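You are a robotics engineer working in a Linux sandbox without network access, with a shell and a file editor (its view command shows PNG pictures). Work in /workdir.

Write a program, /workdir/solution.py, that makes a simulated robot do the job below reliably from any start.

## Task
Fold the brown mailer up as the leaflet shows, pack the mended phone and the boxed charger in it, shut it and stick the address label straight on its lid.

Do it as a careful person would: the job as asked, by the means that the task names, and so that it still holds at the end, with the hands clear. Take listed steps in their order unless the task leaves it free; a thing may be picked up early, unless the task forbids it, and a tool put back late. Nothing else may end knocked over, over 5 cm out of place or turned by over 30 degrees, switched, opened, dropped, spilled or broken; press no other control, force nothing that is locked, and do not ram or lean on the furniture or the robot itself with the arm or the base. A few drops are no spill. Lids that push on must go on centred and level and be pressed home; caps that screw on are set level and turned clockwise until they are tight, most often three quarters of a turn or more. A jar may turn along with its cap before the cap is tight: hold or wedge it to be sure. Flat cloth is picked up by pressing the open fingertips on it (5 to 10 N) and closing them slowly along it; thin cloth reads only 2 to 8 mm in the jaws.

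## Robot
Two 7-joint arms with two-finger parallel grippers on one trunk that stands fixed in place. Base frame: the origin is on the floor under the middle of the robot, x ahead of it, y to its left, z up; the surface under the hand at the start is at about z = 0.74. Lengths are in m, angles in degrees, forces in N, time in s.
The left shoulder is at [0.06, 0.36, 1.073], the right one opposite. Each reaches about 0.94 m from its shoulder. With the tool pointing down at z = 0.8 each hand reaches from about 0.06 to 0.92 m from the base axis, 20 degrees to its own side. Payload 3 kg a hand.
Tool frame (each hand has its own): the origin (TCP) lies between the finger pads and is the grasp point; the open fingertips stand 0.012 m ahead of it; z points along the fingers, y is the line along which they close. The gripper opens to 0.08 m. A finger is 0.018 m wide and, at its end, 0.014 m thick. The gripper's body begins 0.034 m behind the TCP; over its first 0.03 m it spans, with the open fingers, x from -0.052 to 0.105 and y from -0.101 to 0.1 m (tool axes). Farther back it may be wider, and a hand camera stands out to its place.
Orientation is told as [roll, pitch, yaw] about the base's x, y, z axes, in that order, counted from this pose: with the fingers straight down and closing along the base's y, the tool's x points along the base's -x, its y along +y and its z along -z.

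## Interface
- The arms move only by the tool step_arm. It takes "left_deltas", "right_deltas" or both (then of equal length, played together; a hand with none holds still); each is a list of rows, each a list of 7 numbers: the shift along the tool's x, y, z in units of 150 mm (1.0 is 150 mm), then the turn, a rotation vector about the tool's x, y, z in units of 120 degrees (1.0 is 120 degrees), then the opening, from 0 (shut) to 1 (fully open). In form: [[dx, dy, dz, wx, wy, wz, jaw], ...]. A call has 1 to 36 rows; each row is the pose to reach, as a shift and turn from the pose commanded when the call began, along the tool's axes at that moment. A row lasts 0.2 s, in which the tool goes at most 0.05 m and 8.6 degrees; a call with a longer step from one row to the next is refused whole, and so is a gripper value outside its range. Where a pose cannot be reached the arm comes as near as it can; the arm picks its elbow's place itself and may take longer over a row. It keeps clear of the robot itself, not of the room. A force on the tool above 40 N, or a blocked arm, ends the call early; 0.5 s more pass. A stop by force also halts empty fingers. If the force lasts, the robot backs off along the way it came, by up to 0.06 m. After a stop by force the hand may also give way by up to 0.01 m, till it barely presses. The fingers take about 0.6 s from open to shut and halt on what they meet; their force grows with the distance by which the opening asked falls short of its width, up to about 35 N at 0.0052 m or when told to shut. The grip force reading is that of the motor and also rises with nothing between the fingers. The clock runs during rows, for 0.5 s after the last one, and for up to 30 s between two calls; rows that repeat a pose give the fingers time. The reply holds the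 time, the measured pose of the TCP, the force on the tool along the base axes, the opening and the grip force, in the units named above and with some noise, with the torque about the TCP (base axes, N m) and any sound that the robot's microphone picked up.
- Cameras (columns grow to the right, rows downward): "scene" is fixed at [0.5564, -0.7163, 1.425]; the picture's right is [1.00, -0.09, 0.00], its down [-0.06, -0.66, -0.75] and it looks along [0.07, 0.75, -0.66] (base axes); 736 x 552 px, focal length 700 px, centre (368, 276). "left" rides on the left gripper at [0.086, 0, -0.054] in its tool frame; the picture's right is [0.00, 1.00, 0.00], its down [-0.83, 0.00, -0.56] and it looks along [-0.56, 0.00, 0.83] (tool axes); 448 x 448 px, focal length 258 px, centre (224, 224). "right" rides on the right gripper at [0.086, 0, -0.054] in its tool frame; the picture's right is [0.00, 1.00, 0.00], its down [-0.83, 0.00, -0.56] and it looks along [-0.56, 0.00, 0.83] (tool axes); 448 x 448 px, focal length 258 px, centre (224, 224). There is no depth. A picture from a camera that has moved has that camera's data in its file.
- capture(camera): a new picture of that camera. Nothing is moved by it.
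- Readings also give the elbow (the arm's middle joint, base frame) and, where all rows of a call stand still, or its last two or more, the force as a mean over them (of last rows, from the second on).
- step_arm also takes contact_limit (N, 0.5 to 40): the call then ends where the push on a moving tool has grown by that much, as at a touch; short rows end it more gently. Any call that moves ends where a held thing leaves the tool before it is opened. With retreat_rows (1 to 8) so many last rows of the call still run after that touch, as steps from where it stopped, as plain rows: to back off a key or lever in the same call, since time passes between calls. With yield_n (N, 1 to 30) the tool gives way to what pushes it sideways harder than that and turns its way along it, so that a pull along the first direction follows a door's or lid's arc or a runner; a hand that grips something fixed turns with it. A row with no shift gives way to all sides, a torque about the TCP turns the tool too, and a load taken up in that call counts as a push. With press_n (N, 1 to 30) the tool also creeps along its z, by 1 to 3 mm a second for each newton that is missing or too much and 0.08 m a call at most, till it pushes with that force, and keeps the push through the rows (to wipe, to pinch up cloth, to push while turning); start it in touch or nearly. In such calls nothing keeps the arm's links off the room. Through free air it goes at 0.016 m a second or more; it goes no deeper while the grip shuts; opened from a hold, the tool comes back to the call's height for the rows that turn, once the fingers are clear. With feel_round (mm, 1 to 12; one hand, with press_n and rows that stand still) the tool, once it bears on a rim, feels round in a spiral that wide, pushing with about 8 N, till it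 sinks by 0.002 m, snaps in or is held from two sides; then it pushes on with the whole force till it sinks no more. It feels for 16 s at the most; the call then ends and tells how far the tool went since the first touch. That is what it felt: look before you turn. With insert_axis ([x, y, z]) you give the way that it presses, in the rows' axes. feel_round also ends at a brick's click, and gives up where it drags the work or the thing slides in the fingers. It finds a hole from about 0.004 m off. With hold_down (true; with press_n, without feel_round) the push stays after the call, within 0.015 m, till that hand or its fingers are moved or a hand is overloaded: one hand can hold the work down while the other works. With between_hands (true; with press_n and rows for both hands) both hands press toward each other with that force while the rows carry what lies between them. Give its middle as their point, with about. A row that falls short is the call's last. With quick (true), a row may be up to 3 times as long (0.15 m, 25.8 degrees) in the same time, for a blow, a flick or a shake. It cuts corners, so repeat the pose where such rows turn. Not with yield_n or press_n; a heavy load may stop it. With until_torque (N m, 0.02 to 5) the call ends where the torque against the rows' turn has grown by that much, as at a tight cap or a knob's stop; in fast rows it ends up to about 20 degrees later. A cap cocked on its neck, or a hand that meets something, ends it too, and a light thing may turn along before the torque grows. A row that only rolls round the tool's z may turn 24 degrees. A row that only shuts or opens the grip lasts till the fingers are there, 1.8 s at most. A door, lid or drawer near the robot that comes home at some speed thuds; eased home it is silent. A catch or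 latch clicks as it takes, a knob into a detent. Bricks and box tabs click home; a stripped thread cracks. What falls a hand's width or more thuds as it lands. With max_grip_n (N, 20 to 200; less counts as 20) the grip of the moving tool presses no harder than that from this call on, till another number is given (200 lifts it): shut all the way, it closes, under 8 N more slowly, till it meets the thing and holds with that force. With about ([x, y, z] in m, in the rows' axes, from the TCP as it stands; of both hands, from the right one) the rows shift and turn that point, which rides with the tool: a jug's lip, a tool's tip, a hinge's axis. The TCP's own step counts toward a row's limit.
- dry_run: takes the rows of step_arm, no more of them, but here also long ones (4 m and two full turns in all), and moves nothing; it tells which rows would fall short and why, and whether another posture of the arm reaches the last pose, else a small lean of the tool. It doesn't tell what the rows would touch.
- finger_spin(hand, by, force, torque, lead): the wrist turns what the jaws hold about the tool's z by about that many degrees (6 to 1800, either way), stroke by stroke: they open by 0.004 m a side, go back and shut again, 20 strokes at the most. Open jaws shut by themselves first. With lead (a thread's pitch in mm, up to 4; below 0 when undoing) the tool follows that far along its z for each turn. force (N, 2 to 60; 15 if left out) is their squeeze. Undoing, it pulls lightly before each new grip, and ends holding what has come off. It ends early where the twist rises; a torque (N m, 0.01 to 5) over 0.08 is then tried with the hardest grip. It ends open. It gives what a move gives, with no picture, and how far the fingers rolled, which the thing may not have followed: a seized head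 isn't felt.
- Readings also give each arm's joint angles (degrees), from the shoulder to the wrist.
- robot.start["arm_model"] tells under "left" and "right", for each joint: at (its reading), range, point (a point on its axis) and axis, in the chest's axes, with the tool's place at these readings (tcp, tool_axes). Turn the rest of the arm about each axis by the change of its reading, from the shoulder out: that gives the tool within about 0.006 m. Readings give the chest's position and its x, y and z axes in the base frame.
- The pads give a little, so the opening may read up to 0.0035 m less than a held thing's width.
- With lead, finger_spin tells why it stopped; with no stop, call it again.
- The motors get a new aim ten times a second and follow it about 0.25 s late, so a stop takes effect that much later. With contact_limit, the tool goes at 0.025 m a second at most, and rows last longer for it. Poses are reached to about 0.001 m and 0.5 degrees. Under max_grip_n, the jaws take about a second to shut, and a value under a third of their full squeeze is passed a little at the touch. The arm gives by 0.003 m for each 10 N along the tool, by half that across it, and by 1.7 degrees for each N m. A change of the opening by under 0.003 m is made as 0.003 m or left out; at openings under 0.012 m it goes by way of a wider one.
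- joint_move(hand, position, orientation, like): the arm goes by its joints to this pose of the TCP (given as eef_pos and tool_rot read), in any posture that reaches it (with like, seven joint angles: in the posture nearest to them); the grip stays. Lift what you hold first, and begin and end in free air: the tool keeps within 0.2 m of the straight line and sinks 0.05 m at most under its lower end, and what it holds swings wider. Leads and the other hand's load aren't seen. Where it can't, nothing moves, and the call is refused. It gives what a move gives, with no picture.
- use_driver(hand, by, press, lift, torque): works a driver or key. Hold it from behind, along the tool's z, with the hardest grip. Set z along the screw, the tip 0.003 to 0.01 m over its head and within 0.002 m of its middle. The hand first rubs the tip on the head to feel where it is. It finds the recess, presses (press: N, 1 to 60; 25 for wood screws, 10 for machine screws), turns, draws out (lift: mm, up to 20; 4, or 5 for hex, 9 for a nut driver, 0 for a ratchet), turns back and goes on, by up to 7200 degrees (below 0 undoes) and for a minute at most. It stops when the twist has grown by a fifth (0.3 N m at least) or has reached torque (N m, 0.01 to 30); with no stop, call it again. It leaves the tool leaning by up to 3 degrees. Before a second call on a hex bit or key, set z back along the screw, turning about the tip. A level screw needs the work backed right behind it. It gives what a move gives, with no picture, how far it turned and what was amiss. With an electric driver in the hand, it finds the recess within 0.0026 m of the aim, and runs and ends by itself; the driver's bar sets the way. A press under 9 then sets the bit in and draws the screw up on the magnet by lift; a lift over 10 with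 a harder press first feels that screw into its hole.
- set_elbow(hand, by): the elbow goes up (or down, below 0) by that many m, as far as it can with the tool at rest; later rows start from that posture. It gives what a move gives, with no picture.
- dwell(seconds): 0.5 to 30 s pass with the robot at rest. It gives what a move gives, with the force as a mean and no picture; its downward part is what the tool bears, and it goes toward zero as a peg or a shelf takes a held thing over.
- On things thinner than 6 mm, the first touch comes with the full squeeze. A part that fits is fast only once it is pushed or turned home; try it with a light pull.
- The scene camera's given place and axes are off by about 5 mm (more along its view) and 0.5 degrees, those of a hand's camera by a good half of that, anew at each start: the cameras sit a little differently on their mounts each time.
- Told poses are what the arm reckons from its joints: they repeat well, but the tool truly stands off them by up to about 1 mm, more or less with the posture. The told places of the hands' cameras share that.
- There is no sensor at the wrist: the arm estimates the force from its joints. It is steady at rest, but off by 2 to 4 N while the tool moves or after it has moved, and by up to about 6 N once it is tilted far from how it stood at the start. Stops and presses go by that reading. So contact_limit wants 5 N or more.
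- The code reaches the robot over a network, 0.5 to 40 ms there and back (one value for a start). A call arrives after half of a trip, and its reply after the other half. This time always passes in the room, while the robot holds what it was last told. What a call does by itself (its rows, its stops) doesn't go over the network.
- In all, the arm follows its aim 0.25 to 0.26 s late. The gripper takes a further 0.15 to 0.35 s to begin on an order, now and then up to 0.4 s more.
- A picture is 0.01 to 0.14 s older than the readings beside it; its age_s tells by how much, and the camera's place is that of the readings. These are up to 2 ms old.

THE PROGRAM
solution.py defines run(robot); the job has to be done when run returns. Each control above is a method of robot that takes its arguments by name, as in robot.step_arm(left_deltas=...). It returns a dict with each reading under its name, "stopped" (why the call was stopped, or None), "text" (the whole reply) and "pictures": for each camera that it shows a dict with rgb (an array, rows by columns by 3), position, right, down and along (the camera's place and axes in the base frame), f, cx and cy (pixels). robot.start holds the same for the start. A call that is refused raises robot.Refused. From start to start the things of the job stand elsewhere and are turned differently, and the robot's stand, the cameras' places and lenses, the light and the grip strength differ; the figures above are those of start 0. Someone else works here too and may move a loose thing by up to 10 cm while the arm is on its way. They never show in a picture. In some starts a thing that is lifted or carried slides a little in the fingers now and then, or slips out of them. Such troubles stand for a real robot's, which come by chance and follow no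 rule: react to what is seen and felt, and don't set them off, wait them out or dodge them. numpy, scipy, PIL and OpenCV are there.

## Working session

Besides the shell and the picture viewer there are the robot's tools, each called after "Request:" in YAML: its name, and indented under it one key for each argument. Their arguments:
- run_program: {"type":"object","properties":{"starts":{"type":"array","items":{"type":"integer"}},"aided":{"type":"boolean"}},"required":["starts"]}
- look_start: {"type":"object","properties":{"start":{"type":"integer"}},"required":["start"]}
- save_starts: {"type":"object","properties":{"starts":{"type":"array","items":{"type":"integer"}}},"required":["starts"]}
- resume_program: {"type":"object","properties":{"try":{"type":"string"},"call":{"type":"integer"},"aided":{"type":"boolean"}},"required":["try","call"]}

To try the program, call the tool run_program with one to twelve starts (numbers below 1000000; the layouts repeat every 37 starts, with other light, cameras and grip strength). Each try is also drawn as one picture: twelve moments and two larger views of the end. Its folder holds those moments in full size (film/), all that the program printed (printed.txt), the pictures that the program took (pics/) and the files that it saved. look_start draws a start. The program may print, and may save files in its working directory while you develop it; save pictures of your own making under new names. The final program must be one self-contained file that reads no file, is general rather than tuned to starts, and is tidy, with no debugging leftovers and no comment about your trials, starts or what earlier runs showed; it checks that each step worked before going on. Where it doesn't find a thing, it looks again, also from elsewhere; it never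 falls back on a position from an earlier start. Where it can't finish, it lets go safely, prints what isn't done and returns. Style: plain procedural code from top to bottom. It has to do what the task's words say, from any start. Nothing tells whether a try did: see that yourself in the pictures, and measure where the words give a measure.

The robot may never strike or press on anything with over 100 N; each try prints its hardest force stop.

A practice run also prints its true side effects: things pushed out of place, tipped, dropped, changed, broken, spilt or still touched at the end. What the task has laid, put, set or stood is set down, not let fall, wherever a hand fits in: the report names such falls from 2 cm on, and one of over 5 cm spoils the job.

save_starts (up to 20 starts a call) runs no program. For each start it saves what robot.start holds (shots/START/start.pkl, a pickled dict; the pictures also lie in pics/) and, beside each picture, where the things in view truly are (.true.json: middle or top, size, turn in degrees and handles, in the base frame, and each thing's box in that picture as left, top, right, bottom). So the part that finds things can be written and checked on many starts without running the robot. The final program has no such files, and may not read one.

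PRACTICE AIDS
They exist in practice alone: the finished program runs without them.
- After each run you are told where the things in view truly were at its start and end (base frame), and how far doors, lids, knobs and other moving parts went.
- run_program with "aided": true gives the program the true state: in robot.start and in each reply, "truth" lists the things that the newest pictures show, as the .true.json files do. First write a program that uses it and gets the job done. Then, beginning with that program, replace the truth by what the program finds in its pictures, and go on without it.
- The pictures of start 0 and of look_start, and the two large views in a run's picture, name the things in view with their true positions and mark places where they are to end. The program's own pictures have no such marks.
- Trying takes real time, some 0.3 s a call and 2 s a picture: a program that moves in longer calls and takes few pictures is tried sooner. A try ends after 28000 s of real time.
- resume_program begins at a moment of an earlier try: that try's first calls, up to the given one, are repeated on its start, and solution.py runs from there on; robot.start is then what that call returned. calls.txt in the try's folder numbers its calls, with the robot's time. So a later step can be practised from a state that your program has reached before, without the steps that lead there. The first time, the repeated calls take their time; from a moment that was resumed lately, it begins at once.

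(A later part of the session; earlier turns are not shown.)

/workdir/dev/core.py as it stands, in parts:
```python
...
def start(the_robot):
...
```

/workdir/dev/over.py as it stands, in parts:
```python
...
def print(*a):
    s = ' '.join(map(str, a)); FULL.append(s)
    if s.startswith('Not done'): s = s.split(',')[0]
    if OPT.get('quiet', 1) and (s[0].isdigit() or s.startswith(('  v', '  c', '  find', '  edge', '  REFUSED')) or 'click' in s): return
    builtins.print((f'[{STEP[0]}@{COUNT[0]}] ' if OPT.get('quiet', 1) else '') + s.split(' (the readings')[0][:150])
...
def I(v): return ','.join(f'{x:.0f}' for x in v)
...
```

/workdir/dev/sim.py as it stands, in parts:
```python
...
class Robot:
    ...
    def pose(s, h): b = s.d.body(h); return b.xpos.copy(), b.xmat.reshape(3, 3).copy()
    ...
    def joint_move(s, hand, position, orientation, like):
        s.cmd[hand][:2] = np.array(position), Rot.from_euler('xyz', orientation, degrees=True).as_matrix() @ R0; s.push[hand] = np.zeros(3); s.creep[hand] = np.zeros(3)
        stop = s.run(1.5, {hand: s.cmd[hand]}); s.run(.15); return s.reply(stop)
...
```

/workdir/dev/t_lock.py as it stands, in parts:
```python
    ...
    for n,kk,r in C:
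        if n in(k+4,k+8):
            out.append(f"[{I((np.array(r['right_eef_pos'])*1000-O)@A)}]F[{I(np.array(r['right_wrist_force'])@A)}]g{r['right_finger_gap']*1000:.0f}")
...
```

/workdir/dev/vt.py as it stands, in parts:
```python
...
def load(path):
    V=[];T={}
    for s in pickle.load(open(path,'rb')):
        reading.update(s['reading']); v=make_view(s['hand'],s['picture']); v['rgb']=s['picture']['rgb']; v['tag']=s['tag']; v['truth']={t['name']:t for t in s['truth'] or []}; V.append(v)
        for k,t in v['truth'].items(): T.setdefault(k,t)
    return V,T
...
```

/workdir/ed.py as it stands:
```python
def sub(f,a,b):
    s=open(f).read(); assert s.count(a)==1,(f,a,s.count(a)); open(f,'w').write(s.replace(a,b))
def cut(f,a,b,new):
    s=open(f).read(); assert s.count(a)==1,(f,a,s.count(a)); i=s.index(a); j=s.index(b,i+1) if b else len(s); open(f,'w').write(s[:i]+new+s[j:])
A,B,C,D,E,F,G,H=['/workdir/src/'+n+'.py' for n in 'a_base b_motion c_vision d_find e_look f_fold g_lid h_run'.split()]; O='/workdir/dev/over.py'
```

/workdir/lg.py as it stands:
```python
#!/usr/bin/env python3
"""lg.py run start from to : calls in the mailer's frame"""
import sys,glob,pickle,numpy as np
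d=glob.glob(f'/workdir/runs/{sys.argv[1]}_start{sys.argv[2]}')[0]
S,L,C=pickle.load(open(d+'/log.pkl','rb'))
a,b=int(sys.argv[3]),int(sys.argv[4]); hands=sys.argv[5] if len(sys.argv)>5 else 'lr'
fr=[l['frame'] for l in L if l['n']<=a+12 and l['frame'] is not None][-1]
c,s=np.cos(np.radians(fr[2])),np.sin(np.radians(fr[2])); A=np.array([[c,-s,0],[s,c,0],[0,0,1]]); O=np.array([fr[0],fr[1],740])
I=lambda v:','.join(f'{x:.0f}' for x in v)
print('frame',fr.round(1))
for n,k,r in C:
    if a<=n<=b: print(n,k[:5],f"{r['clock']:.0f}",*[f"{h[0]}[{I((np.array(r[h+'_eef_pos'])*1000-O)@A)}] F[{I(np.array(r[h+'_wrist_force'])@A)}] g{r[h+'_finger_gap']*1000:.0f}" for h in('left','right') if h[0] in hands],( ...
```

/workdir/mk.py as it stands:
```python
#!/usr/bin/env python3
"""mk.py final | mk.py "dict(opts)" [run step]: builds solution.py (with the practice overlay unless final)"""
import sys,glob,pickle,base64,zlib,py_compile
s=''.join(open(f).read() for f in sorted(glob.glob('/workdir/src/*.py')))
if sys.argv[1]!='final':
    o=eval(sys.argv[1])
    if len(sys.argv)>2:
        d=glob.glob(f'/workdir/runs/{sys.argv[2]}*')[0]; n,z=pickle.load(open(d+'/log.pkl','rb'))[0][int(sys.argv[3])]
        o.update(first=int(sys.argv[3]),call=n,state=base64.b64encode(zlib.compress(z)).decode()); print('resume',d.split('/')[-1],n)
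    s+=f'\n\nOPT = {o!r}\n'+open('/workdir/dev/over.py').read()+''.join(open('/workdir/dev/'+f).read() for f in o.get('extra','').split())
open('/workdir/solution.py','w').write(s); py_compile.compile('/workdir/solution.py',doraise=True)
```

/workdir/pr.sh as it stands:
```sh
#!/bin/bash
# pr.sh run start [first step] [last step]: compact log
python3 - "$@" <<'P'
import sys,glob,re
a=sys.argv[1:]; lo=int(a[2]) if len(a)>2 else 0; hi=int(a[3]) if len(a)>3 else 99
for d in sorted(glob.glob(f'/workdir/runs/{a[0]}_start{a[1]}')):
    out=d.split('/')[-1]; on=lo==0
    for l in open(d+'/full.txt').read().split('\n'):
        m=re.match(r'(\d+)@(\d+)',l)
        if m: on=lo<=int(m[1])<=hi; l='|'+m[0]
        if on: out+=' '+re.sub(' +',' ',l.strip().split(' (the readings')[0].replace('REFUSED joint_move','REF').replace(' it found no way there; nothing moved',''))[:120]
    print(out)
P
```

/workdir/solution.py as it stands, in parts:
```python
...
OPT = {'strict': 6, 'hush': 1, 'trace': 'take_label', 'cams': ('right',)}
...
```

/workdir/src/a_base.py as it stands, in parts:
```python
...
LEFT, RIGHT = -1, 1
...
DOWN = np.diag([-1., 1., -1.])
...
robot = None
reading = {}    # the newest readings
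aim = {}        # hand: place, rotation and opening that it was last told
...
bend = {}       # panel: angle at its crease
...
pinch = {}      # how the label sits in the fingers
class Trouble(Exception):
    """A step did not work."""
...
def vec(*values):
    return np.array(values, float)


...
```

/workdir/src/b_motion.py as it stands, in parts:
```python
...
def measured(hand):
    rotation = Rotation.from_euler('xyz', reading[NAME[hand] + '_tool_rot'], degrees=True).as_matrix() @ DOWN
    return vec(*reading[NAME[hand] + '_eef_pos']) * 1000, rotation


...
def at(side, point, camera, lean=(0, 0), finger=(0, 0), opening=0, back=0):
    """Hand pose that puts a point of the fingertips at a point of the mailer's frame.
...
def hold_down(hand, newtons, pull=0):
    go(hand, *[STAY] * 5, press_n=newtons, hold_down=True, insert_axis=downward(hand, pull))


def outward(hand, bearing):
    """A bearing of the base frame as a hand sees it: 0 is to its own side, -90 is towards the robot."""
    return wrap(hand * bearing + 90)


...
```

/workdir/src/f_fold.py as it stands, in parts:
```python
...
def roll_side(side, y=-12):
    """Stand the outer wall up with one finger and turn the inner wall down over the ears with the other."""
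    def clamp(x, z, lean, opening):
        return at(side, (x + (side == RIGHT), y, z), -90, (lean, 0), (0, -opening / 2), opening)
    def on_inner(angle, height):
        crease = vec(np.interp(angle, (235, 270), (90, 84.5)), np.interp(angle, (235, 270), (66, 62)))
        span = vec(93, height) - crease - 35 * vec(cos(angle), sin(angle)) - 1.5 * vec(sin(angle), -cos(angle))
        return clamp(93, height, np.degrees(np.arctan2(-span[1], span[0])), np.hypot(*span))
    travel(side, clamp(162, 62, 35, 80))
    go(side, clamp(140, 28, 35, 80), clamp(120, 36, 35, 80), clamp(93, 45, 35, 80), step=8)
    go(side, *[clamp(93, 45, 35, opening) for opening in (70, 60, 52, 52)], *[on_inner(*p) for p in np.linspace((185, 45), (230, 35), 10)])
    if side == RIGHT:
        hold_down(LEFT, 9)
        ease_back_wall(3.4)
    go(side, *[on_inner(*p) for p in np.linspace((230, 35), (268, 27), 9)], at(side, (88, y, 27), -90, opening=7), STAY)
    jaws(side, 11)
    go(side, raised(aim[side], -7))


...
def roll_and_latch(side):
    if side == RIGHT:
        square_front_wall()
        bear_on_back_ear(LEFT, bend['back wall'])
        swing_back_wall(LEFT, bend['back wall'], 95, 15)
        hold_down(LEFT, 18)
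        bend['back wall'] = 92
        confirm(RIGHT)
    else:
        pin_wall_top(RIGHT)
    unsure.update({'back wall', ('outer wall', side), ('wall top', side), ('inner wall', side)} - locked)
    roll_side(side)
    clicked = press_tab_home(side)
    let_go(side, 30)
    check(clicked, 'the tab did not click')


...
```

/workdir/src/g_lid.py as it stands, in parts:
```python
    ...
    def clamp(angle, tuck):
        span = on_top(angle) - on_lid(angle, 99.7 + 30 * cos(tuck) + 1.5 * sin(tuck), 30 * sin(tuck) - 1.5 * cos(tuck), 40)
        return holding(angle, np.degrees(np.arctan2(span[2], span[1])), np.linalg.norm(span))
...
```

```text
truly, at the end (base frame, m): address label middle [0.542, -0.038, 0.799], turned -91.0 degrees; brown mailer right wall top middle [0.543, -0.104, 0.8], turned to 84.4 degrees (shut 90.0, open 0.0); brown mailer left wall top middle [0.548, 0.072, 0.8], turned to 86.0 degrees (shut 90.0, open 0.0); brown mailer right lid wing middle [0.544, -0.093, 0.776], turned to 96.3 degrees (shut 90.0, open 0.0); brown mailer left lid wing middle [0.549, 0.061, 0.776], turned to 95.8 degrees (shut 90.0, open 0.0); brown mailer right outer wall middle [0.543, -0.107, 0.771], turned to 89.5 degrees (shut 90.0, open 0.0); brown mailer right inner wall middle [0.543, -0.1, 0.772], turned to 94.9 degrees (shut 90.0, open 0.0); brown mailer left outer wall middle [0.548, 0.075, 0.771], turned to 89.5 degrees (shut 90.0, open 0.0); brown mailer left inner wall middle [0.548, 0.068, 0.772], turned to 93.3 degrees (shut 90.0, open 0.0); brown mailer lid middle [0.546, -0.016, 0.797], turned to 91.5 degrees (shut 90.0, open 0.0); brown mailer front wall middle [0.494, -0.015, 0.77], turned to 89.3 degrees (shut 90.0, open 0.0); brown mailer tuck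 flap middle [0.497, -0.015, 0.769], turned to 88.1 degrees (shut 90.0, open 0.0); brown mailer back wall middle [0.596, -0.017, 0.771], turned to 91.2 degrees (shut 90.0, open 0.0); display module middle [0.51, 0.32, 0.754], turned 90.0 degrees; keypad middle [0.665, 0.32, 0.756], turned -90.0 degrees; parts rest middle [0.61, 0.365, 0.746], turned -90.0 degrees
truly, parts that move: brown mailer left inner wall turns from 90 (shut) to 0 (open) degrees: -0 at the start, -0 to 154.5 on the way, 93.3 at the end; brown mailer left wall top turns from 90 (shut) to 0 (open) degrees: -0 at the start, -0 to 89.4 on the way, 86 at the end; brown mailer left outer wall turns from 90 (shut) to 0 (open) degrees: -0 at the start, -0.2 to 90.6 on the way, 89.5 at the end; brown mailer left front ear turns from 90 (shut) to 0 (open) degrees: -0 at the start, -77.2 to 172 on the way, 89.7 at the end; brown mailer right lid wing turns from 90 (shut) to 0 (open) degrees: 0 at the start, -3.1 to 172 on the way, 96.3 at the end; brown mailer left back ear turns from 90 (shut) to 0 (open) degrees: 0 at the start, 0 to 172 on the way, 89.4 at the end; brown mailer tuck flap turns from 90 (shut) to 0 (open) degrees: -0 at the start, -1.5 to 125.8 on the way, 88.1 at the end; brown mailer front wall turns from 90 (shut) to 0 (open) degrees: 0 at the start, 0 to 162.8 on the way, 89.3 at the end
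[5@149]   STOP@149 l tcp[-34,55,18] F[-1,-1,2] q[-30,76,61,106,-73,39,-26]
[5@149]   STOP@149 r tcp[30,-120,15] F[-1,-3,2] q[-25,53,57,132,-77,44,0]
[5@152] Could not lift the front wall: stopped in row 2 (left hand): the force on the tool passed its limit at 40 N
[19@534] Could not pack the charger: the charger is not in the fingers
[19@547]   NOT FOUND charger [461. 148.  -9.] 0.49
[24@707] The mailer is folded, packed, shut and labelled.
[24@707] real 1523 s

start 14: the program ran to its end; ended at 1242 s after 684 calls; force stops 1, the hardest at 48 N; side effects: none; picture: runs/069_start14/film.png
truly, at the start (base frame, m): brown mailer middle [0.5, -0.093, 0.741], turned -85.0 degrees; mended phone middle [0.491, 0.188, 0.748], turned 144.0 degrees; brown mailer inside top [0.504, -0.093, 0.743], turned -85.0 degrees; boxed charger middle [0.694, 0.146, 0.749], turned 28.0 degrees; address label middle [0.701, -0.389, 0.815], turned -119.0 degrees; brown mailer right inner wall middle [0.514, -0.277, 0.741], turned to -0.0 degrees (shut 90.0, open 0.0); brown mailer right wall top middle [0.512, -0.245, 0.741], turned to -0.0 degrees (shut 90.0, open 0.0); brown mailer right outer wall middle [0.509, -0.213, 0.741], turned to -0.0 degrees (shut 90.0, open 0.0); brown mailer right back ear middle [0.587, -0.197, 0.741], turned to 0.0 degrees (shut 90.0, open 0.0); brown mailer right front ear middle [0.43, -0.209, 0.741], turned to -0.0 degrees (shut 90.0, open 0.0); brown mailer right lid wing middle [0.667, -0.181, 0.741], turned to 0.0 degrees (shut 90.0, open 0.0); label feeder middle [0.74, -0.411, 0.777], turned -119.0 degrees; display module middle [0.51, 0.32, 0.754], turned 90.0 degrees; earpiece middle [0.585, 0.32, 0.754], turned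 -90.0 degrees; brown mailer left inner wall middle [0.485, 0.09, 0.741], turned to -0.0 degrees (shut 90.0, open 0.0); brown mailer left wall top middle [0.488, 0.058, 0.741], turned to -0.0 degrees (shut 90.0, open 0.0)
truly, at the end (base frame, m): address label middle [0.552, -0.039, 0.799], turned -95.0 degrees; brown mailer right wall top middle [0.55, -0.105, 0.8], turned to 84.1 degrees (shut 90.0, open 0.0); brown mailer left wall top middle [0.565, 0.07, 0.8], turned to 85.7 degrees (shut 90.0, open 0.0); brown mailer right lid wing middle [0.552, -0.094, 0.776], turned to 95.8 degrees (shut 90.0, open 0.0); brown mailer left lid wing middle [0.565, 0.06, 0.776], turned to 95.8 degrees (shut 90.0, open 0.0); brown mailer right outer wall middle [0.55, -0.108, 0.771], turned to 89.5 degrees (shut 90.0, open 0.0); brown mailer right inner wall middle [0.55, -0.101, 0.772], turned to 95.2 degrees (shut 90.0, open 0.0); brown mailer left outer wall middle [0.565, 0.074, 0.771], turned to 89.5 degrees (shut 90.0, open 0.0); brown mailer left inner wall middle [0.564, 0.066, 0.772], turned to 93.6 degrees (shut 90.0, open 0.0); brown mailer lid middle [0.558, -0.017, 0.797], turned to 91.5 degrees (shut 90.0, open 0.0); brown mailer front wall middle [0.506, -0.013, 0.77], turned to 89.3 degrees (shut 90.0, open 0.0); brown mailer tuck flap middle [0.509, -0.013, 0.769], turned to 88.1 degrees (shut 90.0, open 0.0); brown mailer back wall middle [0.608, -0.021, 0.771], turned to 91.2 degrees (shut 90.0, open 0.0); display module middle [0.51, 0.32, 0.754], turned 90.0 degrees; earpiece middle [0.585, 0.32, 0.754], turned -90.0 degrees; keypad middle [0.665, 0.32, 0.756], turned -90.0 degrees
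truly, parts that move: brown mailer right inner wall turns from 90 (shut) to 0 (open) degrees: -0 at the start, -0 to 154.8 on the way, 95.2 at the end; brown mailer right wall top turns from 90 (shut) to 0 (open) degrees: -0 at the start, -5.3 to 89 on the way, 84.1 at the end; brown mailer right outer wall turns from 90 (shut) to 0 (open) degrees: -0 at the start, -0.3 to 91.2 on the way, 89.5 at the end; brown mailer right back ear turns from 90 (shut) to 0 (open) degrees: 0 at the start, 0 to 172 on the way, 89.4 at the end; brown mailer right front ear turns from 90 (shut) to 0 (open) degrees: -0 at the start, -78.7 to 172 on the way, 89.4 at the end; brown mailer right lid wing turns from 90 (shut) to 0 (open) degrees: 0 at the start, 0 to 172 on the way, 95.8 at the end; brown mailer left inner wall turns from 90 (shut) to 0 (open) degrees: -0 at the start, -0 to 154.7 on the way, 93.6 at the end; brown mailer left wall top turns from 90 (shut) to 0 (open) degrees: -0 at the start, -0 to 89.5 on the way, 85.7 at the end
[12@315]   STOP@315 l tcp[-135,18,60] F[-0,-1,4] q[-44,65,68,129,-116,55,95]
[12@315]   STOP@315 r tcp[83,-9,52] F[2,-0,4] q[-37,62,65,121,-75,55,75]
[12@318] Could not lock the right side: stopped in row 1 (right hand): the force on the tool passed its limit at 48 N
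[24@684] The mailer is folded, packed, shut and labelled.
[24@684] real 1553 s
```

```bash
cd /workdir; ./pr.sh 069 28 23 23 | cut -c1-900; python3 - <<'P'
import pickle,numpy as np
S,L,C=pickle.load(open('/workdir/runs/069_start28/log.pkl','rb'))
for n,k,r in C:
    if 588<=n<=609: print(n,k[:5],(np.array(r['right_eef_pos'])*1000).round(0),np.round(r['right_tool_rot']),np.round(r['right_joint angles']),round(r['right_finger_gap']*1000))
P
grep -c REFUSED runs/069_start*/full.txt | tr '\n' ' '; grep -h "take_la" runs/069_start{19,21,25,31}/full.txt | cut -c1-50 | sed 's/  v take_la://' | paste - - - - - | cut -c1-200
```

```text
069_start28 |23@587 find la 0.98 v take_la:1318 lab[0,0,0]/0 d=-1,2,-0 t0 L[3,-1,-1]g80 R[-2,2,0]g60 v take_la:1326 lab[1,2,7]/7 d=-1,2,-0 t0 L[4,-1,-2]g80 R[-1,4,1]g10 v take_la:1328 lab[1,-7,22]/58 d=-1,2,-0 t0 L[1,1,-2]g80 R[1,6,25]g1 v take_la:1329 lab[1,20,54]/62 d=-1,2,-0 t0 L[4,-0,-2]g80 R[-1,2,0]g0 v take_la:1330 lab[1,122,64]/63 d=-1,2,-0 t0 L[2,0,-1]g80 R[-1,0,-1]g0 REF right @603 right hand out of reach, approached as far as the arm can: row 8 (row 8: joint 1, 3, 6 at its end (1 is at the shou Could not stick the label on: a pose is out of reach REF right @608 right hand out of reach, approached as far as the arm can: row 6 (row 6: joint 3, 5, 6 at its end (1 is at the shou Could not stick the label on: a pose is out of reach @609 right hand out of reach, approached as far as the arm can: row 2 (row 2: joint 3, 5, 6 at its end (1 is at the shou REF right @612 right hand out of
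588 joint [ 446. -352.  953.] [-0. 13. 90.] [-95.  65. 106. 149. -72.  87. -34.] 80
590 joint [ 566. -424.  925.] [-30.   0.  78.] [-98.  46.  85. 143. -99.  37. -18.] 80
591 step_ [ 410. -391.  819.] [-30.   0.  78.] [ -94.   25.   73.  160. -140.   24.   30.] 60
593 step_ [ 407. -390.  830.] [-30.  -0.  78.] [ -99.   22.   78.  161. -140.   21.   32.] 10
595 step_ [ 409. -391.  836.] [-31.   0.  78.] [-101.   22.   80.  161. -140.   21.   32.] 1
597 step_ [ 439. -398.  901.] [-30.  -0.  78.] [-137.   13.  117.  159. -116.    6.   14.] 0
599 step_ [ 540. -418.  910.] [-30.  -0.  78.] [-157.  -11.  140.  134. -132.  -11.   42.] 0
601 step_ [ 540. -418.  941.] [-30.  -0.  78.] [-136.  -12.  120.  131. -139.  -17.   52.] 0
603 step_ [ 529. -180.  942.] [-41.  -4. 134.] [-164.  -13.  163.  141.  -82.  -33.  -42.] 0
604 step_ [ 530. -180.  987.] [-40.  -4. 134.] [-160.   -8.  160.  135. -100.  -32.  -21.] 0
605 step_ [ 530. -180.  987.] [-41.  -4. 134.] [-160.   -8.  160.  135. -100.  -32.  -21.] 0
606 joint [ 530. -180.  987.] [-41.  -4. 134.] [-160.   -8.  160.  135. -100.  -32.  -21.] 0
608 step_ [ 529. -155. 1006.] [-24. -11. 101.] [-147.  -10.  164.  114. -162.  -33.   86.] 0
609 step_ [ 528. -154. 1008.] [-24. -11. 101.] [-146.  -10.  164.  114. -162.  -33.   87.] 0
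runs/069_start14/full.txt:1 runs/069_start19/full.txt:1 runs/069_start21/full.txt:1 runs/069_start25/full.txt:1 runs/069_start27/full.txt:0 runs/069_start28/full.txt:6 runs/069_start29/full.txt:0 runs/069_start30/full.txt:0 runs/069_start31/full.txt:0 runs/069_start32/full.txt:0 runs/069_start35/full.txt:0 runs/069_start36/full.txt:0 1318  lab[2,-0,0]/0 d=-0,-1,1 t0 L[0,1	1326  lab[1,1,8]/9 d=-0,-1,1 t0 L[-0,0	1328  lab[2,-7,16]/49 d=-0,-1,1 t0 L[-	1329  lab[2,21,56]/62 d=-0,-1,1 t0 L[0	1330  lab[1,156,66]/62 d=-0,-1,1 t0 L[
1318  lab[1,2,0]/0 d=1,4,-1 t0 L[-1,2,	1326  lab[1,2,5]/0 d=1,4,-1 t0 L[-0,1,	1328  lab[1,-3,17]/43 d=1,4,-1 t0 L[-0	1329  lab[1,28,57]/46 d=1,4,-1 t0 L[-0	1330  lab[2,27,67]/46 d=1,4,-1 t0 L[-0
1318  lab[2,-1,0]/0 d=0,1,0 t0 L[0,1,2	1326  lab[2,1,7]/0 d=0,1,0 t0 L[-0,1,2	1328  lab[2,-10,22]/62 d=0,1,0 t0 L[-0	1329  lab[1,22,56]/60 d=0,1,0 t0 L[-0,	1330  lab[1,109,66]/60 d=0,1,0 t0 L[-1
1318  lab[1,-1,0]/0  L[0,0,1]g79 R[1,1	1326  lab[1,-0,5]/0  L[0,0,2]g79 R[2,2	1328  lab[0,-5,17]/44  L[0,0,2]g79 R[1	1329  lab[1,27,58]/47  L[1,0,2]g79 R[1	1330  lab[-0,27,67]/47  L[1,1,2]g79 R[
```

```bash
cd /workdir && ./lg.py 069 31 124 137 | cut -c1-110; ./lg.py 069 31 150 166 | cut -c1-110; python3 dev/t_lock.py 069
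```

```text
frame [540.5 -20.3 269.9]
124 joint 221 l[-34,55,160] F[-0,-0,2] g80 r[139,-13,293] F[-1,1,-0] g80 
125 step_ 223 l[-34,55,24] F[2,1,4] g80 r[139,-13,292] F[-0,1,-0] g80 
126 step_ 226 l[-34,54,18] F[1,0,4] g80 r[139,-13,292] F[-0,1,-0] g80 stopped in row 14 (left hand):
127 step_ 228 l[-34,54,17] F[-2,1,21] g80 r[139,-13,293] F[-0,1,-0] g80 
129 joint 229 l[-34,54,17] F[-2,0,23] g80 r[31,-131,160] F[1,0,-0] g80 
130 step_ 232 l[-34,54,17] F[-2,1,23] g80 r[29,-132,20] F[-1,0,-0] g0 
131 step_ 235 l[-34,54,17] F[-2,0,23] g80 r[29,-132,12] F[0,1,-0] g0 stopped in row 13 (right hand)
132 step_ 236 l[-34,54,17] F[-3,0,23] g80 r[30,-131,16] F[-0,0,-0] g0 
133 step_ 236 l[-34,54,17] F[-2,0,23] g80 r[30,-130,16] F[0,0,-0] g0 
134 step_ 237 l[-34,54,17] F[-2,0,23] g80 r[29,-129,13] F[1,1,-1] g0 
135 step_ 239 l[-34,56,17] F[-2,3,22] g80 r[30,-122,13] F[3,-13,2] g0 
136 step_ 240 l[-34,56,17] F[1,-2,3] g80 r[30,-120,14] F[1,0,-1] g0 stopped in row 2 (left hand): 
frame [544.6 -20.1 270.8]
151 joint 257 l[-34,55,160] F[-0,0,2] g80 r[140,-19,292] F[0,1,-1] g79 
152 step_ 260 l[-34,55,23] F[-0,0,3] g80 r[139,-19,292] F[1,1,-1] g79 
153 step_ 263 l[-34,55,17] F[1,1,2] g80 r[139,-19,292] F[1,1,-1] g79 stopped in row 14 (left hand):
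154 step_ 264 l[-34,55,17] F[-2,2,22] g80 r[139,-19,292] F[1,1,-1] g79 
156 joint 266 l[-34,55,17] F[-1,2,22] g80 r[30,-132,160] F[1,-0,-1] g79 
157 step_ 268 l[-34,55,17] F[-2,1,22] g80 r[29,-132,20] F[-1,-0,0] g0 
158 step_ 271 l[-34,55,17] F[-1,2,22] g80 r[30,-132,13] F[0,1,-0] g0 stopped in row 12 (right hand)
159 step_ 272 l[-34,55,17] F[-1,2,22] g80 r[30,-131,16] F[0,0,-0] g0 
160 step_ 272 l[-34,55,17] F[-1,2,21] g80 r[30,-130,16] F[0,-0,-1] g0 
161 step_ 273 l[-34,55,17] F[-1,2,22] g80 r[30,-128,13] F[1,-1,-1] g0 
162 step_ 275 l[-34,56,17] F[0,4,21] g80 r[30,-121,13] F[4,-15,3] g0 
163 step_ 278 l[-34,56,17] F[-0,6,20] g80 r[30,-94,61] F[5,-11,11] g0 
164 step_ 280 l[-34,56,17] F[-1,5,21] g80 r[30,-134,27] F[-0,1,1] g0 
165 step_ 281 l[-34,53,151] F[2,0,1] g80 r[30,-134,27] F[0,1,1] g0 
166 step_ 283 l[-34,53,150] F[1,1,0] g80 r[30,-135,159] F[1,1,0] g0 
069/14 -2,-0 [87, 93, 0, 0, None, None, None] [77,-12,55]F[-6,-2,10]g28 [78,-11,53]F[-5,0,7]g28 [67] STOP
069/19 -1,1 [87, 93, 0, 0, None, None, None] [78,-11,53]F[-8,3,11]g28 [79,-10,51]F[-15,-2,28]g22 [23] 
069/21 -3,-1 [87, 93, 0, 0, None, None, None] [81,-13,50]F[0,-0,0]g27 [83,-13,44]F[-3,-2,11]g13 [22] 
069/25 -1,0 [88, 93, 0, None, None, None, None] [82,-12,51]F[-1,-0,0]g26 [86,-12,42]F[1,-2,7]g12 [19] 
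069/27 -2,0 [88, 93, 0, None, None, None, None] [80,-12,50]F[-2,3,3]g25 [86,-12,41]F[0,1,6]g13 [19] 
069/28 -1,0 [87, 93, 0, None, None, None, None] [81,-12,49]F[-2,1,1]g27 [85,-12,42]F[-3,1,8]g12 [18] 
069/29 -1,2 [88, 93, 0, 0, None, None, None] [82,-10,50]F[-1,0,2]g28 [85,-10,43]F[-2,-3,10]g13 [19] 
069/30 -1,1 [88, 93, 0, None, None, None, None] [83,-11,50]F[0,2,2]g26 [87,-11,43]F[1,-0,11]g10 [21] 
069/31 -0,1 [88, 93, 0, 0, None, None, None] [83,-11,49]F[-0,1,0]g27 [87,-10,41]F[-0,-2,8]g11 [21] 
069/32 -1,1 [88, 93, 0, 0, None, None, None] [81,-11,50]F[-1,-0,3]g27 [82,-11,50]F[-1,0,3]g27 [23] 
069/35 0,-0 [87, 93, 0, 0, None, None, None] [82,-12,50]F[0,0,2]g28 [85,-12,43]F[-2,1,9]g14 [21] 
069/36 -1,-0 [88, 93, 0, 0, None, None, None] [82,-12,50]F[-0,-2,2]g26 [87,-12,41]F[-3,0,6]g10 [22] 
```

```bash
cd /workdir && ./mk.py "dict(strict=1,last=12,trace='roll_side ease_back_wall',show='bwa rwto riwa rfea rbea rwi li rowa')" 069_start14 12
```

```text
resume 069_start14 284
```

Request:
resume_program:
  try: "069_start14"
  call: 284
  aided: true

```text
start 14: the program ran to its end; ended at 606 s after 70 calls; force stops 0; side effects: none; picture: runs/070_start14/film.png
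truly, at the start (base frame, m): brown mailer middle [0.5, -0.093, 0.741], turned -85.0 degrees; mended phone middle [0.491, 0.188, 0.748], turned 144.0 degrees; brown mailer inside top [0.504, -0.093, 0.743], turned -85.0 degrees; boxed charger middle [0.694, 0.146, 0.749], turned 28.0 degrees; address label middle [0.701, -0.389, 0.815], turned -119.0 degrees; brown mailer right inner wall middle [0.514, -0.277, 0.741], turned to -0.0 degrees (shut 90.0, open 0.0); brown mailer right wall top middle [0.512, -0.245, 0.741], turned to -0.0 degrees (shut 90.0, open 0.0); brown mailer right outer wall middle [0.509, -0.213, 0.741], turned to -0.0 degrees (shut 90.0, open 0.0); brown mailer right back ear middle [0.587, -0.197, 0.741], turned to 0.0 degrees (shut 90.0, open 0.0); brown mailer right front ear middle [0.43, -0.209, 0.741], turned to -0.0 degrees (shut 90.0, open 0.0); brown mailer right lid wing middle [0.667, -0.181, 0.741], turned to 0.0 degrees (shut 90.0, open 0.0); label feeder middle [0.74, -0.411, 0.777], turned -119.0 degrees; display module middle [0.51, 0.32, 0.754], turned 90.0 degrees; earpiece middle [0.585, 0.32, 0.754], turned -90.0 degrees; brown mailer left inner wall middle [0.485, 0.09, 0.741], turned to -0.0 degrees (shut 90.0, open 0.0); brown mailer left wall top middle [0.488, 0.058, 0.741], turned to -0.0 degrees (shut 90.0, open 0.0)
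truly, at the end (base frame, m): brown mailer middle [0.555, -0.014, 0.741], turned -92.0 degrees; mended phone middle [0.799, 0.257, 0.748], turned -170.0 degrees; brown mailer inside top [0.559, -0.014, 0.743], turned -92.0 degrees; boxed charger middle [0.691, 0.227, 0.749], turned 30.0 degrees; address label middle [0.701, -0.389, 0.815], turned -119.0 degrees; brown mailer tuck flap middle [0.614, -0.015, 0.924], turned to 0.0 degrees (shut 90.0, open 0.0); brown mailer right lid wing middle [0.606, -0.116, 0.85], turned to 5.1 degrees (shut 90.0, open 0.0); brown mailer left lid wing middle [0.613, 0.085, 0.85], turned to 0.8 degrees (shut 90.0, open 0.0); brown mailer right wall top middle [0.553, -0.101, 0.8], turned to 86.9 degrees (shut 90.0, open 0.0); brown mailer lid middle [0.61, -0.015, 0.849], turned to -2.3 degrees (shut 90.0, open 0.0); brown mailer right outer wall middle [0.553, -0.105, 0.771], turned to 89.5 degrees (shut 90.0, open 0.0); brown mailer right inner wall middle [0.553, -0.098, 0.772], turned to 92.3 degrees (shut 90.0, open 0.0); brown mailer left front ear middle [0.528, 0.073, 0.77], turned to 94.4 degrees (shut 90.0, open 0.0); brown mailer right front ear middle [0.523, -0.101, 0.77], turned to 89.4 degrees (shut 90.0, open 0.0); brown mailer right back ear middle [0.582, -0.102, 0.769], turned to 89.4 degrees (shut 90.0, open 0.0); brown mailer left back ear middle [0.587, 0.075, 0.769], turned to 84.7 degrees (shut 90.0, open 0.0)
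truly, parts that move: brown mailer right inner wall turns from 90 (shut) to 0 (open) degrees: -0 at the start, -0 to 154.8 on the way, 92.3 at the end; brown mailer right wall top turns from 90 (shut) to 0 (open) degrees: -0 at the start, -2.9 to 88.7 on the way, 86.9 at the end; brown mailer right outer wall turns from 90 (shut) to 0 (open) degrees: -0 at the start, -0.3 to 91.2 on the way, 89.5 at the end; brown mailer right back ear turns from 90 (shut) to 0 (open) degrees: 0 at the start, 0 to 172 on the way, 89.4 at the end; brown mailer right front ear turns from 90 (shut) to 0 (open) degrees: -0 at the start, -78.7 to 172 on the way, 89.4 at the end; brown mailer right lid wing turns from 90 (shut) to 0 (open) degrees: 0 at the start, 0 to 5.1 on the way, 5.1 at the end; brown mailer left inner wall turns from 90 (shut) to 0 (open) degrees: -0 at the start, -0 to -0 on the way, -0 at the end; brown mailer left wall top turns from 90 (shut) to 0 (open) degrees: -0 at the start, -0 to 1 on the way, 0.8 at the end
[12@309]     roll_si:1131 rfea=94.2 rbea=89.4 rowa=87.3 rwto=7.0 riwa=85.1 d=2,1,-0 t1 L[-3,1,19]g80 R[6,-2,0]g80
[12@312]     roll_si:1132 rfea=89.1 rbea=89.3 rowa=86.0 rwto=12.6 riwa=122.5 d=-4,2,-0 t0 L[-2,0,19]g80 R[-3,-0,11]g28
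[12@316]     ease_ba:1118 rfea=89.1 rbea=89.3 rowa=85.9 rwto=15.2 riwa=120.5 d=-4,2,-1 t0 L[-0,-6,8]g80 R[-4,-0,9]g28
[12@319]     ease_ba:1118 rfea=89.1 rbea=89.2 rowa=85.9 rwto=15.3 riwa=120.5 d=-3,3,-1 t0 L[-1,-5,8]g80 R[-4,-0,9]g28
[12@322]     roll_si:1136 rfea=89.8 rbea=89.8 rowa=90.3 rwto=-2.8 riwa=146.7 d=-3,3,-1 t0 L[-1,-2,9]g80 R[-14,-2,27]g21
[12@325]     roll_si:1137 rfea=90.2 rbea=90.2 rowa=90.5 rwto=13.2 riwa=139.8 d=-2,3,-1 t0 L[-1,-0,9]g80 R[3,-1,3]g17
[12@329]     roll_si:1138 rfea=90.0 rbea=90.0 rowa=90.6 rwto=54.8 riwa=124.1 d=0,4,-1 t0 L[-1,-1,9]g80 R[0,-0,4]g9
[12@338]     ease_ba:1118 rfea=89.5 rbea=89.5 rowa=90.0 rwto=65.8 riwa=111.8 d=0,4,-1 t0 L[-3,-3,9]g80 R[-0,-2,4]g13
[12@341]     ease_ba:1118 rfea=89.5 rbea=89.5 rowa=90.0 rwto=65.7 riwa=111.9 d=0,4,-1 t0 L[0,0,9]g80 R[-0,-2,4]g13
[13@354] Not done: fold the left inner wall
[13@354] real 559 s
```

```bash
cd /workdir && sed -i 's/if n in(k+4,k+8):/if n in(k+3,k+4):/' dev/t_lock.py && python3 dev/t_lock.py '06[6789]' | sed 's/, None//g' | awk '{$3="";$4="";$5="";print}' | sed 's/ 0\] / /' | paste - - | cut -c1-200; ls runs/070_start14/pics | head -12
```

```text
066/1 -1,-1    [69,-13,78]F[9,-1,0]g80 [82,-13,49]F[-1,1,2]g25 [21]	066/11 0,0    [69,-11,78]F[6,-1,-1]g80 [82,-11,49]F[1,0,0]g28 [21]
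066/19 -2,1    [67,-11,78]F[7,0,-1]g80 [77,-11,53]F[-6,2,10]g28 [24]	066/25 -2,0    [67,-12,77]F[8,-3,0]g80 [81,-12,50]F[-2,-1,2]g28 [21]
066/33 1,0    [70,-11,78]F[9,-2,-1]g80 [82,-11,50]F[-1,0,3]g27 [18]	066/34 0,-0    [68,-12,78]F[5,-0,2]g80 [82,-12,50]F[0,0,3]g25 [19]
066/5 1,-0    [69,-13,78]F[7,-3,-2]g80 [83,-12,50]F[-1,-0,0]g25 [20]	066/6 -1,-1    [68,-13,78]F[7,-2,1]g80 [81,-13,50]F[-2,1,-0]g28 [21]
066/7 -2,-1    [68,-13,78]F[8,-4,-2]g80 [81,-14,50]F[-1,-0,0]g27 [22]	067/0 -1,0    [68,-11,78]F[8,-2,-0]g80 [80,-12,50]F[-1,0,1]g27 [19]
067/1 -1,-1    [69,-13,78]F[9,-1,-1]g80 [81,-13,49]F[-1,1,3]g26 [21]	067/10 -1,0    [69,-11,78]F[4,-1,-1]g80 [80,-11,50]F[-5,1,-1]g27 [21]
067/12 -0,1    [69,-11,77]F[4,-3,1]g80 [81,-11,49]F[-0,-1,2]g25 [19]	067/16 -0,1    [69,-12,78]F[9,-3,2]g80 [81,-12,50]F[-0,-1,2]g28 [21]
067/19 -2,1    1] [67,-11,78]F[8,-1,0]g80 [78,-11,54]F[-3,-0,12]g28 [13]	067/2 -0,-0    [70,-12,78]F[9,-2,-0]g80 [82,-12,49]F[-3,1,-0]g26 [21]
067/3 0,1    [69,-10,79]F[6,-1,3]g80 [82,-11,50]F[-1,0,2]g26 [21]	067/34 1,-0    [69,-12,78]F[7,-2,2]g80 [83,-12,50]F[-3,2,3]g25 [21]
067/8 -0,2    [69,-9,78]F[7,-2,2]g80 [81,-10,50]F[-0,-1,1]g27 [13]	067/9 -1,0    [68,-12,78]F[7,1,0]g80 [80,-12,50]F[-1,1,-1]g28 [29]
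068/13 -1,2    [67,-10,78]F[4,-1,0]g80 [78,-10,55]F[-7,1,14]g30 [66] STOP	068/14 -1,-0    [67,-12,78]F[4,-1,2]g80 [80,-12,50]F[0,-1,3]g25 [22]
068/15 -2,1    [68,-11,79]F[7,1,-0]g80 [79,-11,51]F[-2,1,2]g27 [68] STOP	068/17 -2,1    [67,-10,78]F[4,-4,2]g80 [77,-11,54]F[-9,1,10]g30 [66] STOP
068/18 -1,0    [68,-12,78]F[7,-3,0]g80 [81,-13,49]F[-1,-1,3]g26 [21]	068/19 -1,1    1] [68,-11,78]F[5,-2,0]g80 [81,-10,50]F[-2,-1,5]g26 [18]
068/20 -1,-0    [69,-12,78]F[6,-1,1]g80 [81,-12,50]F[-2,2,-0]g27 [21]	068/21 -2,-2    [68,-13,79]F[6,-0,1]g80 [81,-13,50]F[-0,-1,-0]g28 [21]
068/23 -3,-1    [68,-13,77]F[9,-1,1]g80 [80,-13,49]F[-1,1,2]g27 [70] STOP	068/24 -2,0    [68,-11,79]F[10,-1,1]g80 [80,-12,50]F[-1,-0,2]g26 [21]
068/26 -2,1    [67,-11,78]F[10,-2,0]g80 [79,-11,50]F[0,-0,3]g27 [19]	068/4 -1,2    [68,-10,78]F[6,1,-2]g80 [81,-10,50]F[-2,2,-2]g26 [17]
069/14 -2,-0    [67,-12,79]F[6,-2,0]g80 [77,-12,55]F[-6,-2,10]g28 [67] STOP	069/19 -1,1    [69,-11,78]F[6,-2,0]g80 [78,-11,53]F[-8,3,11]g28 [23]
069/21 -3,-1    [68,-13,78]F[6,1,-1]g80 [81,-13,50]F[0,-0,0]g27 [22]	069/25 -1,0    [69,-12,79]F[9,-1,1]g80 [82,-12,51]F[-1,-0,0]g26 [19]
069/27 -2,0    [68,-12,78]F[7,-0,0]g80 [80,-12,50]F[-2,3,3]g25 [19]	069/28 -1,0    [69,-12,78]F[8,-1,-1]g80 [81,-12,49]F[-2,1,1]g27 [18]
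069/29 -1,2    [69,-10,78]F[8,-1,1]g80 [82,-10,50]F[-1,0,2]g28 [19]	069/30 -1,1    [70,-11,78]F[12,-3,2]g80 [83,-11,50]F[0,2,2]g26 [21]
069/31 -0,1    [70,-10,77]F[4,4,0]g80 [83,-11,49]F[-0,1,0]g27 [21]	069/32 -1,1    [69,-10,78]F[8,-2,2]g80 [81,-11,50]F[-1,-0,3]g27 [23]
069/35 0,-0    [69,-12,78]F[9,0,0]g80 [82,-12,50]F[0,0,2]g28 [21]	069/36 -1,-0    [68,-12,78]F[6,-3,0]g80 [82,-12,50]F[-0,-2,2]g26 [22]
326_right.json
326_right.png
332_right.json
332_right.png
348_right.json
348_right.png
352_right.json
352_right.png
353_left.json
353_left.png
355_right.json
355_right.png
```

```bash
cd /workdir && python3 - <<'P'
from ed import *
sub(F,"clamp(120, 36, 35, 80), clamp(93, 45, 35, 80), step=8)","clamp(120, 39, 35, 80), clamp(93, 51, 35, 80), step=8)")
sub(F,"*[clamp(93, 45, 35, opening) for opening in (70, 60, 52, 52)], *[on_inner(*p) for p in np.linspace((185, 45), (230, 35), 10)])","*[clamp(93, 51, 30, opening) for opening in (70, 60, 52, 52)], *[on_inner(*p) for p in np.linspace((185, 51), (230, 39), 10)])")
sub(F,"np.linspace((230, 35), (268, 27), 9)","np.linspace((230, 39), (268, 27), 9)")
sub(F,"""        hold_down(LEFT, 18)
        bend['back wall'] = 92""","""        hold_down(LEFT, 23)
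        bend['back wall'] = 92""")
P
./mk.py "dict(strict=1,last=12,trace='roll_side',show='bwa rwto riwa rwi li rowa')" 069_start14 12
```

```text
resume 069_start14 284
```

Request:
resume_program:
  try: "069_start14"
  call: 284
  aided: true

```text
start 14: the program ran to its end; ended at 632 s after 74 calls; force stops 0; side effects: none; picture: runs/071_start14/film.png
truly, at the start (base frame, m): brown mailer middle [0.5, -0.093, 0.741], turned -85.0 degrees; mended phone middle [0.491, 0.188, 0.748], turned 144.0 degrees; brown mailer inside top [0.504, -0.093, 0.743], turned -85.0 degrees; boxed charger middle [0.694, 0.146, 0.749], turned 28.0 degrees; address label middle [0.701, -0.389, 0.815], turned -119.0 degrees; brown mailer right inner wall middle [0.514, -0.277, 0.741], turned to -0.0 degrees (shut 90.0, open 0.0); brown mailer right wall top middle [0.512, -0.245, 0.741], turned to -0.0 degrees (shut 90.0, open 0.0); brown mailer right outer wall middle [0.509, -0.213, 0.741], turned to -0.0 degrees (shut 90.0, open 0.0); brown mailer right back ear middle [0.587, -0.197, 0.741], turned to 0.0 degrees (shut 90.0, open 0.0); brown mailer right front ear middle [0.43, -0.209, 0.741], turned to -0.0 degrees (shut 90.0, open 0.0); brown mailer right lid wing middle [0.667, -0.181, 0.741], turned to 0.0 degrees (shut 90.0, open 0.0); label feeder middle [0.74, -0.411, 0.777], turned -119.0 degrees; display module middle [0.51, 0.32, 0.754], turned 90.0 degrees; earpiece middle [0.585, 0.32, 0.754], turned -90.0 degrees; brown mailer left inner wall middle [0.485, 0.09, 0.741], turned to -0.0 degrees (shut 90.0, open 0.0); brown mailer left wall top middle [0.488, 0.058, 0.741], turned to -0.0 degrees (shut 90.0, open 0.0)
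truly, at the end (base frame, m): brown mailer middle [0.556, -0.014, 0.741], turned -92.0 degrees; mended phone middle [0.799, 0.257, 0.748], turned -170.0 degrees; brown mailer inside top [0.56, -0.015, 0.743], turned -92.0 degrees; boxed charger middle [0.691, 0.227, 0.749], turned 30.0 degrees; address label middle [0.701, -0.389, 0.815], turned -119.0 degrees; brown mailer tuck flap middle [0.608, -0.016, 0.925], turned to 0.0 degrees (shut 90.0, open 0.0); brown mailer right lid wing middle [0.604, -0.117, 0.85], turned to -1.3 degrees (shut 90.0, open 0.0); brown mailer left lid wing middle [0.611, 0.084, 0.85], turned to 0.8 degrees (shut 90.0, open 0.0); brown mailer lid middle [0.607, -0.016, 0.849], turned to -0.5 degrees (shut 90.0, open 0.0); brown mailer right wall top middle [0.552, -0.102, 0.8], turned to 87.7 degrees (shut 90.0, open 0.0); brown mailer right outer wall middle [0.552, -0.105, 0.771], turned to 89.5 degrees (shut 90.0, open 0.0); brown mailer right inner wall middle [0.553, -0.098, 0.772], turned to 91.6 degrees (shut 90.0, open 0.0); brown mailer left front ear middle [0.529, 0.072, 0.77], turned to 94.4 degrees (shut 90.0, open 0.0); brown mailer right front ear middle [0.523, -0.101, 0.77], turned to 89.5 degrees (shut 90.0, open 0.0); brown mailer left back ear middle [0.588, 0.074, 0.769], turned to 85.2 degrees (shut 90.0, open 0.0); brown mailer left wall top middle [0.561, 0.138, 0.742], turned to 0.8 degrees (shut 90.0, open 0.0)
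truly, parts that move: brown mailer right inner wall turns from 90 (shut) to 0 (open) degrees: -0 at the start, -0 to 128.8 on the way, 91.6 at the end; brown mailer right wall top turns from 90 (shut) to 0 (open) degrees: -0 at the start, -0 to 89.4 on the way, 87.7 at the end; brown mailer right outer wall turns from 90 (shut) to 0 (open) degrees: -0 at the start, -0 to 90.6 on the way, 89.5 at the end; brown mailer right back ear turns from 90 (shut) to 0 (open) degrees: 0 at the start, 0 to 91.3 on the way, 89.4 at the end; brown mailer right front ear turns from 90 (shut) to 0 (open) degrees: -0 at the start, -0 to 94.2 on the way, 89.5 at the end; brown mailer right lid wing turns from 90 (shut) to 0 (open) degrees: 0 at the start, -3.1 to 0.8 on the way, -1.3 at the end; brown mailer left inner wall turns from 90 (shut) to 0 (open) degrees: -0 at the start, -0 to -0 on the way, -0 at the end; brown mailer left wall top turns from 90 (shut) to 0 (open) degrees: -0 at the start, -0 to 0.9 on the way, 0.8 at the end
[12@309]     roll_si:1131 rowa=86.5 rwto=6.7 riwa=84.5 rwi=-3.1 d=2,0,0 t1 L[-2,0,23]g80 R[5,-2,-0]g80
[12@312]     roll_si:1132 rowa=87.3 rwto=12.4 riwa=126.5 d=-2,0,0 t0 L[-0,0,22]g80 R[-1,-0,5]g26
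[12@318]     roll_si:1136 rowa=90.5 rwto=47.8 riwa=126.3 d=1,2,-1 t0 L[-2,-3,8]g80 R[-1,-1,8]g11
[12@321]     roll_si:1137 rowa=90.5 rwto=43.7 riwa=127.0 d=2,2,-1 t0 L[-1,-2,9]g80 R[2,-0,1]g13
[12@324]     roll_si:1138 rowa=90.5 rwto=49.9 riwa=124.5 d=2,2,-1 t0 L[-2,-2,9]g80 R[5,-1,12]g12
[13@358] Not done: fold the left inner wall
[13@358] real 173 s
```

```bash
cd /workdir && grep -B2 -A1 REFUSED runs/069_start{14,19,21,25}/full.txt | cut -c1-150; python3 - <<'P'
import pickle,numpy as np,glob
for st in (19,25):
  S,L,C=pickle.load(open(f'/workdir/runs/069_start{st}/log.pkl','rb'))
  for n,k,r in C:
    if S[23][0]+2<n<=S[23][0]+18: print(st,n,k[:5],(np.array(r['right_eef_pos'])*1000).round(0),np.round(r['right_joint angles']))
print(pickle.load(open('/workdir/shots/2/start.pkl','rb'))['arm_model']['right']['range'])
P
```

```text
runs/069_start14/full.txt-  v take_la:1329  lab[-2,28,56]/46 d=1,0,-0 t0 L[-1,0,1]g80 R[1,-1,-1]g0
runs/069_start14/full.txt-  v take_la:1330  lab[-1,29,66]/46 d=1,0,-0 t0 L[-1,0,1]g80 R[1,-1,-0]g0
runs/069_start14/full.txt:  REFUSED joint_move right it found no way there; nothing moved
runs/069_start14/full.txt-  v pinch {'slant': np.float64(0.020282763663652347), 'shift': array([-2.4,  0. ,  4.3])} [-1.8  1.8 39. ]
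--
runs/069_start19/full.txt-21@524 stand the lid up
runs/069_start19/full.txt-  c ERR[ 2.1  2.  -0.8]
runs/069_start19/full.txt:  REFUSED joint_move left it found no way there; nothing moved
runs/069_start19/full.txt-  v ERR[1.7 0.7 0.2] li=-4
--
runs/069_start21/full.txt-  v take_la:1330  lab[2,27,67]/46 d=1,4,-1 t0 L[-0,1,-1]g80 R[-1,1,-1]g0
runs/069_start21/full.txt-  v pinch {'slant': np.float64(3.9366480649590856), 'shift': array([2.6, 0. , 3.3])} [ 2.4  1.4 36.8]
runs/069_start21/full.txt:  REFUSED joint_move right it found no way there; nothing moved
runs/069_start21/full.txt-  c ERR[-4.2  1.3  0. ] tu=92
--
runs/069_start25/full.txt-  find ph 0.42 
runs/069_start25/full.txt-21@528 stand the lid up
runs/069_start25/full.txt:  REFUSED joint_move right it found no way there; nothing moved
runs/069_start25/full.txt-  v li=-2
19 568 joint [ 549. -496.  925.] [-109.   48.   83.  143.  -96.   32.  -35.]
19 569 step_ [ 359. -472.  818.] [-124.   38.   71.  164. -146.   20.   -1.]
19 571 step_ [ 356. -471.  829.] [-128.   36.   75.  165. -144.   18.   -1.]
19 573 step_ [ 356. -471.  829.] [-128.   37.   75.  165. -144.   18.   -1.]
19 575 step_ [ 388. -476.  900.] [-147.   21.  104.  162. -126.    2.   -2.]
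19 577 step_ [ 523. -493.  910.] [-96.  18.  65. 145. -94.   3. -24.]
19 579 step_ [ 523. -493.  940.] [-114.   15.   84.  150.  -71.    2.  -45.]
19 580 joint [ 489. -128.  940.] [ -75.   80.   82.  144.  -55.   36. -139.]
19 581 step_ [ 488. -129.  900.] [ -74.   81.   76.  143.  -58.   33. -140.]
19 583 joint [ 482. -129.  910.] [ -60.   35.   88.  154. -134.   54.   38.]
25 572 joint [ 558. -324.  925.] [ -87.   42.   88.  145. -101.   42.   -1.]
25 573 step_ [ 419. -293.  819.] [ -54.   12.   59.  158. -132.   24.   53.]
25 575 step_ [ 419. -293.  828.] [ -54.    8.   60.  158. -132.   20.   55.]
25 577 step_ [ 421. -294.  832.] [ -55.    7.   60.  158. -132.   20.   56.]
25 579 step_ [ 451. -300.  899.] [ -58.  -10.   60.  154. -120.    0.   46.]
25 581 step_ [ 537. -320.  910.] [-69.   8.  66. 146. -98.  12.  12.]
25 583 step_ [ 537. -319.  939.] [-68.  -5.  64. 150. -73.   1.  -7.]
25 584 joint [524.  99. 940.] [ -33.   77.   76.  118.  -70.   23. -108.]
25 585 step_ [524. 100. 900.] [ -32.   80.   72.  117.  -74.   20. -108.]
25 587 joint [519.  97. 910.] [ -14.   63.   76.  121. -126.   84.   26.]
[[-164.0, 164.0], [-99.0, 99.0], [-164.0, 164.0], [6.0, 174.0], [-164.0, 164.0], [-33.0, 179.0], [-209.0, 119.0]]
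```

```bash
cd /workdir && cat > dev/x1.py <<'P'

def stick_label():
    reading.update(robot.start); aim[RIGHT] = (*measured(RIGHT), 0); pinch.update(slant=0, shift=vec(0, 0, 0))
    def jm(tag, p, R, like=True):
        camera = outward(RIGHT, np.degrees(np.arctan2(R[1, 0], R[0, 0])))
        kw = dict(like=[-70, 55, 75, 140, -80, 60, float(np.clip(-35 - camera, -200, 110))]) if like else {}
        try: reading.update(robot.r.joint_move(hand='right', position=(p / 1000).tolist(), orientation=Rotation.from_matrix(R @ DOWN).as_euler('xyz', degrees=True).tolist(), **kw))
        except robot.Refused as e: builtins.print(tag, 'REF', str(e)[:60]); return False
        aim[RIGHT] = (*measured(RIGHT), 0); builtins.print(tag, 'ok', I(reading['right_joint angles']), reading['stopped']); return True
    T = at(RIGHT, (10, -15, 153), 90, (50, 0)); here = aim[RIGHT]
    up = lambda pose, z: (vec(*pose[0][:2], z), pose[1])
    builtins.print(I(reading['right_joint angles']))
    for tag, f in OPT['tries']:
        if eval(f): break
    jm('then', *up(T, 940))
    raise Trouble('x')
P
./mk.py "dict(strict=1,extra='x1.py',tries=[('T940','jm(tag,*up(T,940))'),('T1040','jm(tag,*up(T,1040))'),('here','jm(tag,*up(here,941))'),('here1040','jm(tag,*up(here,1040))'),('nolike','jm(tag,*up(T,940),False)')])" 069_start28 23
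```

```text
resume 069_start28 587
```

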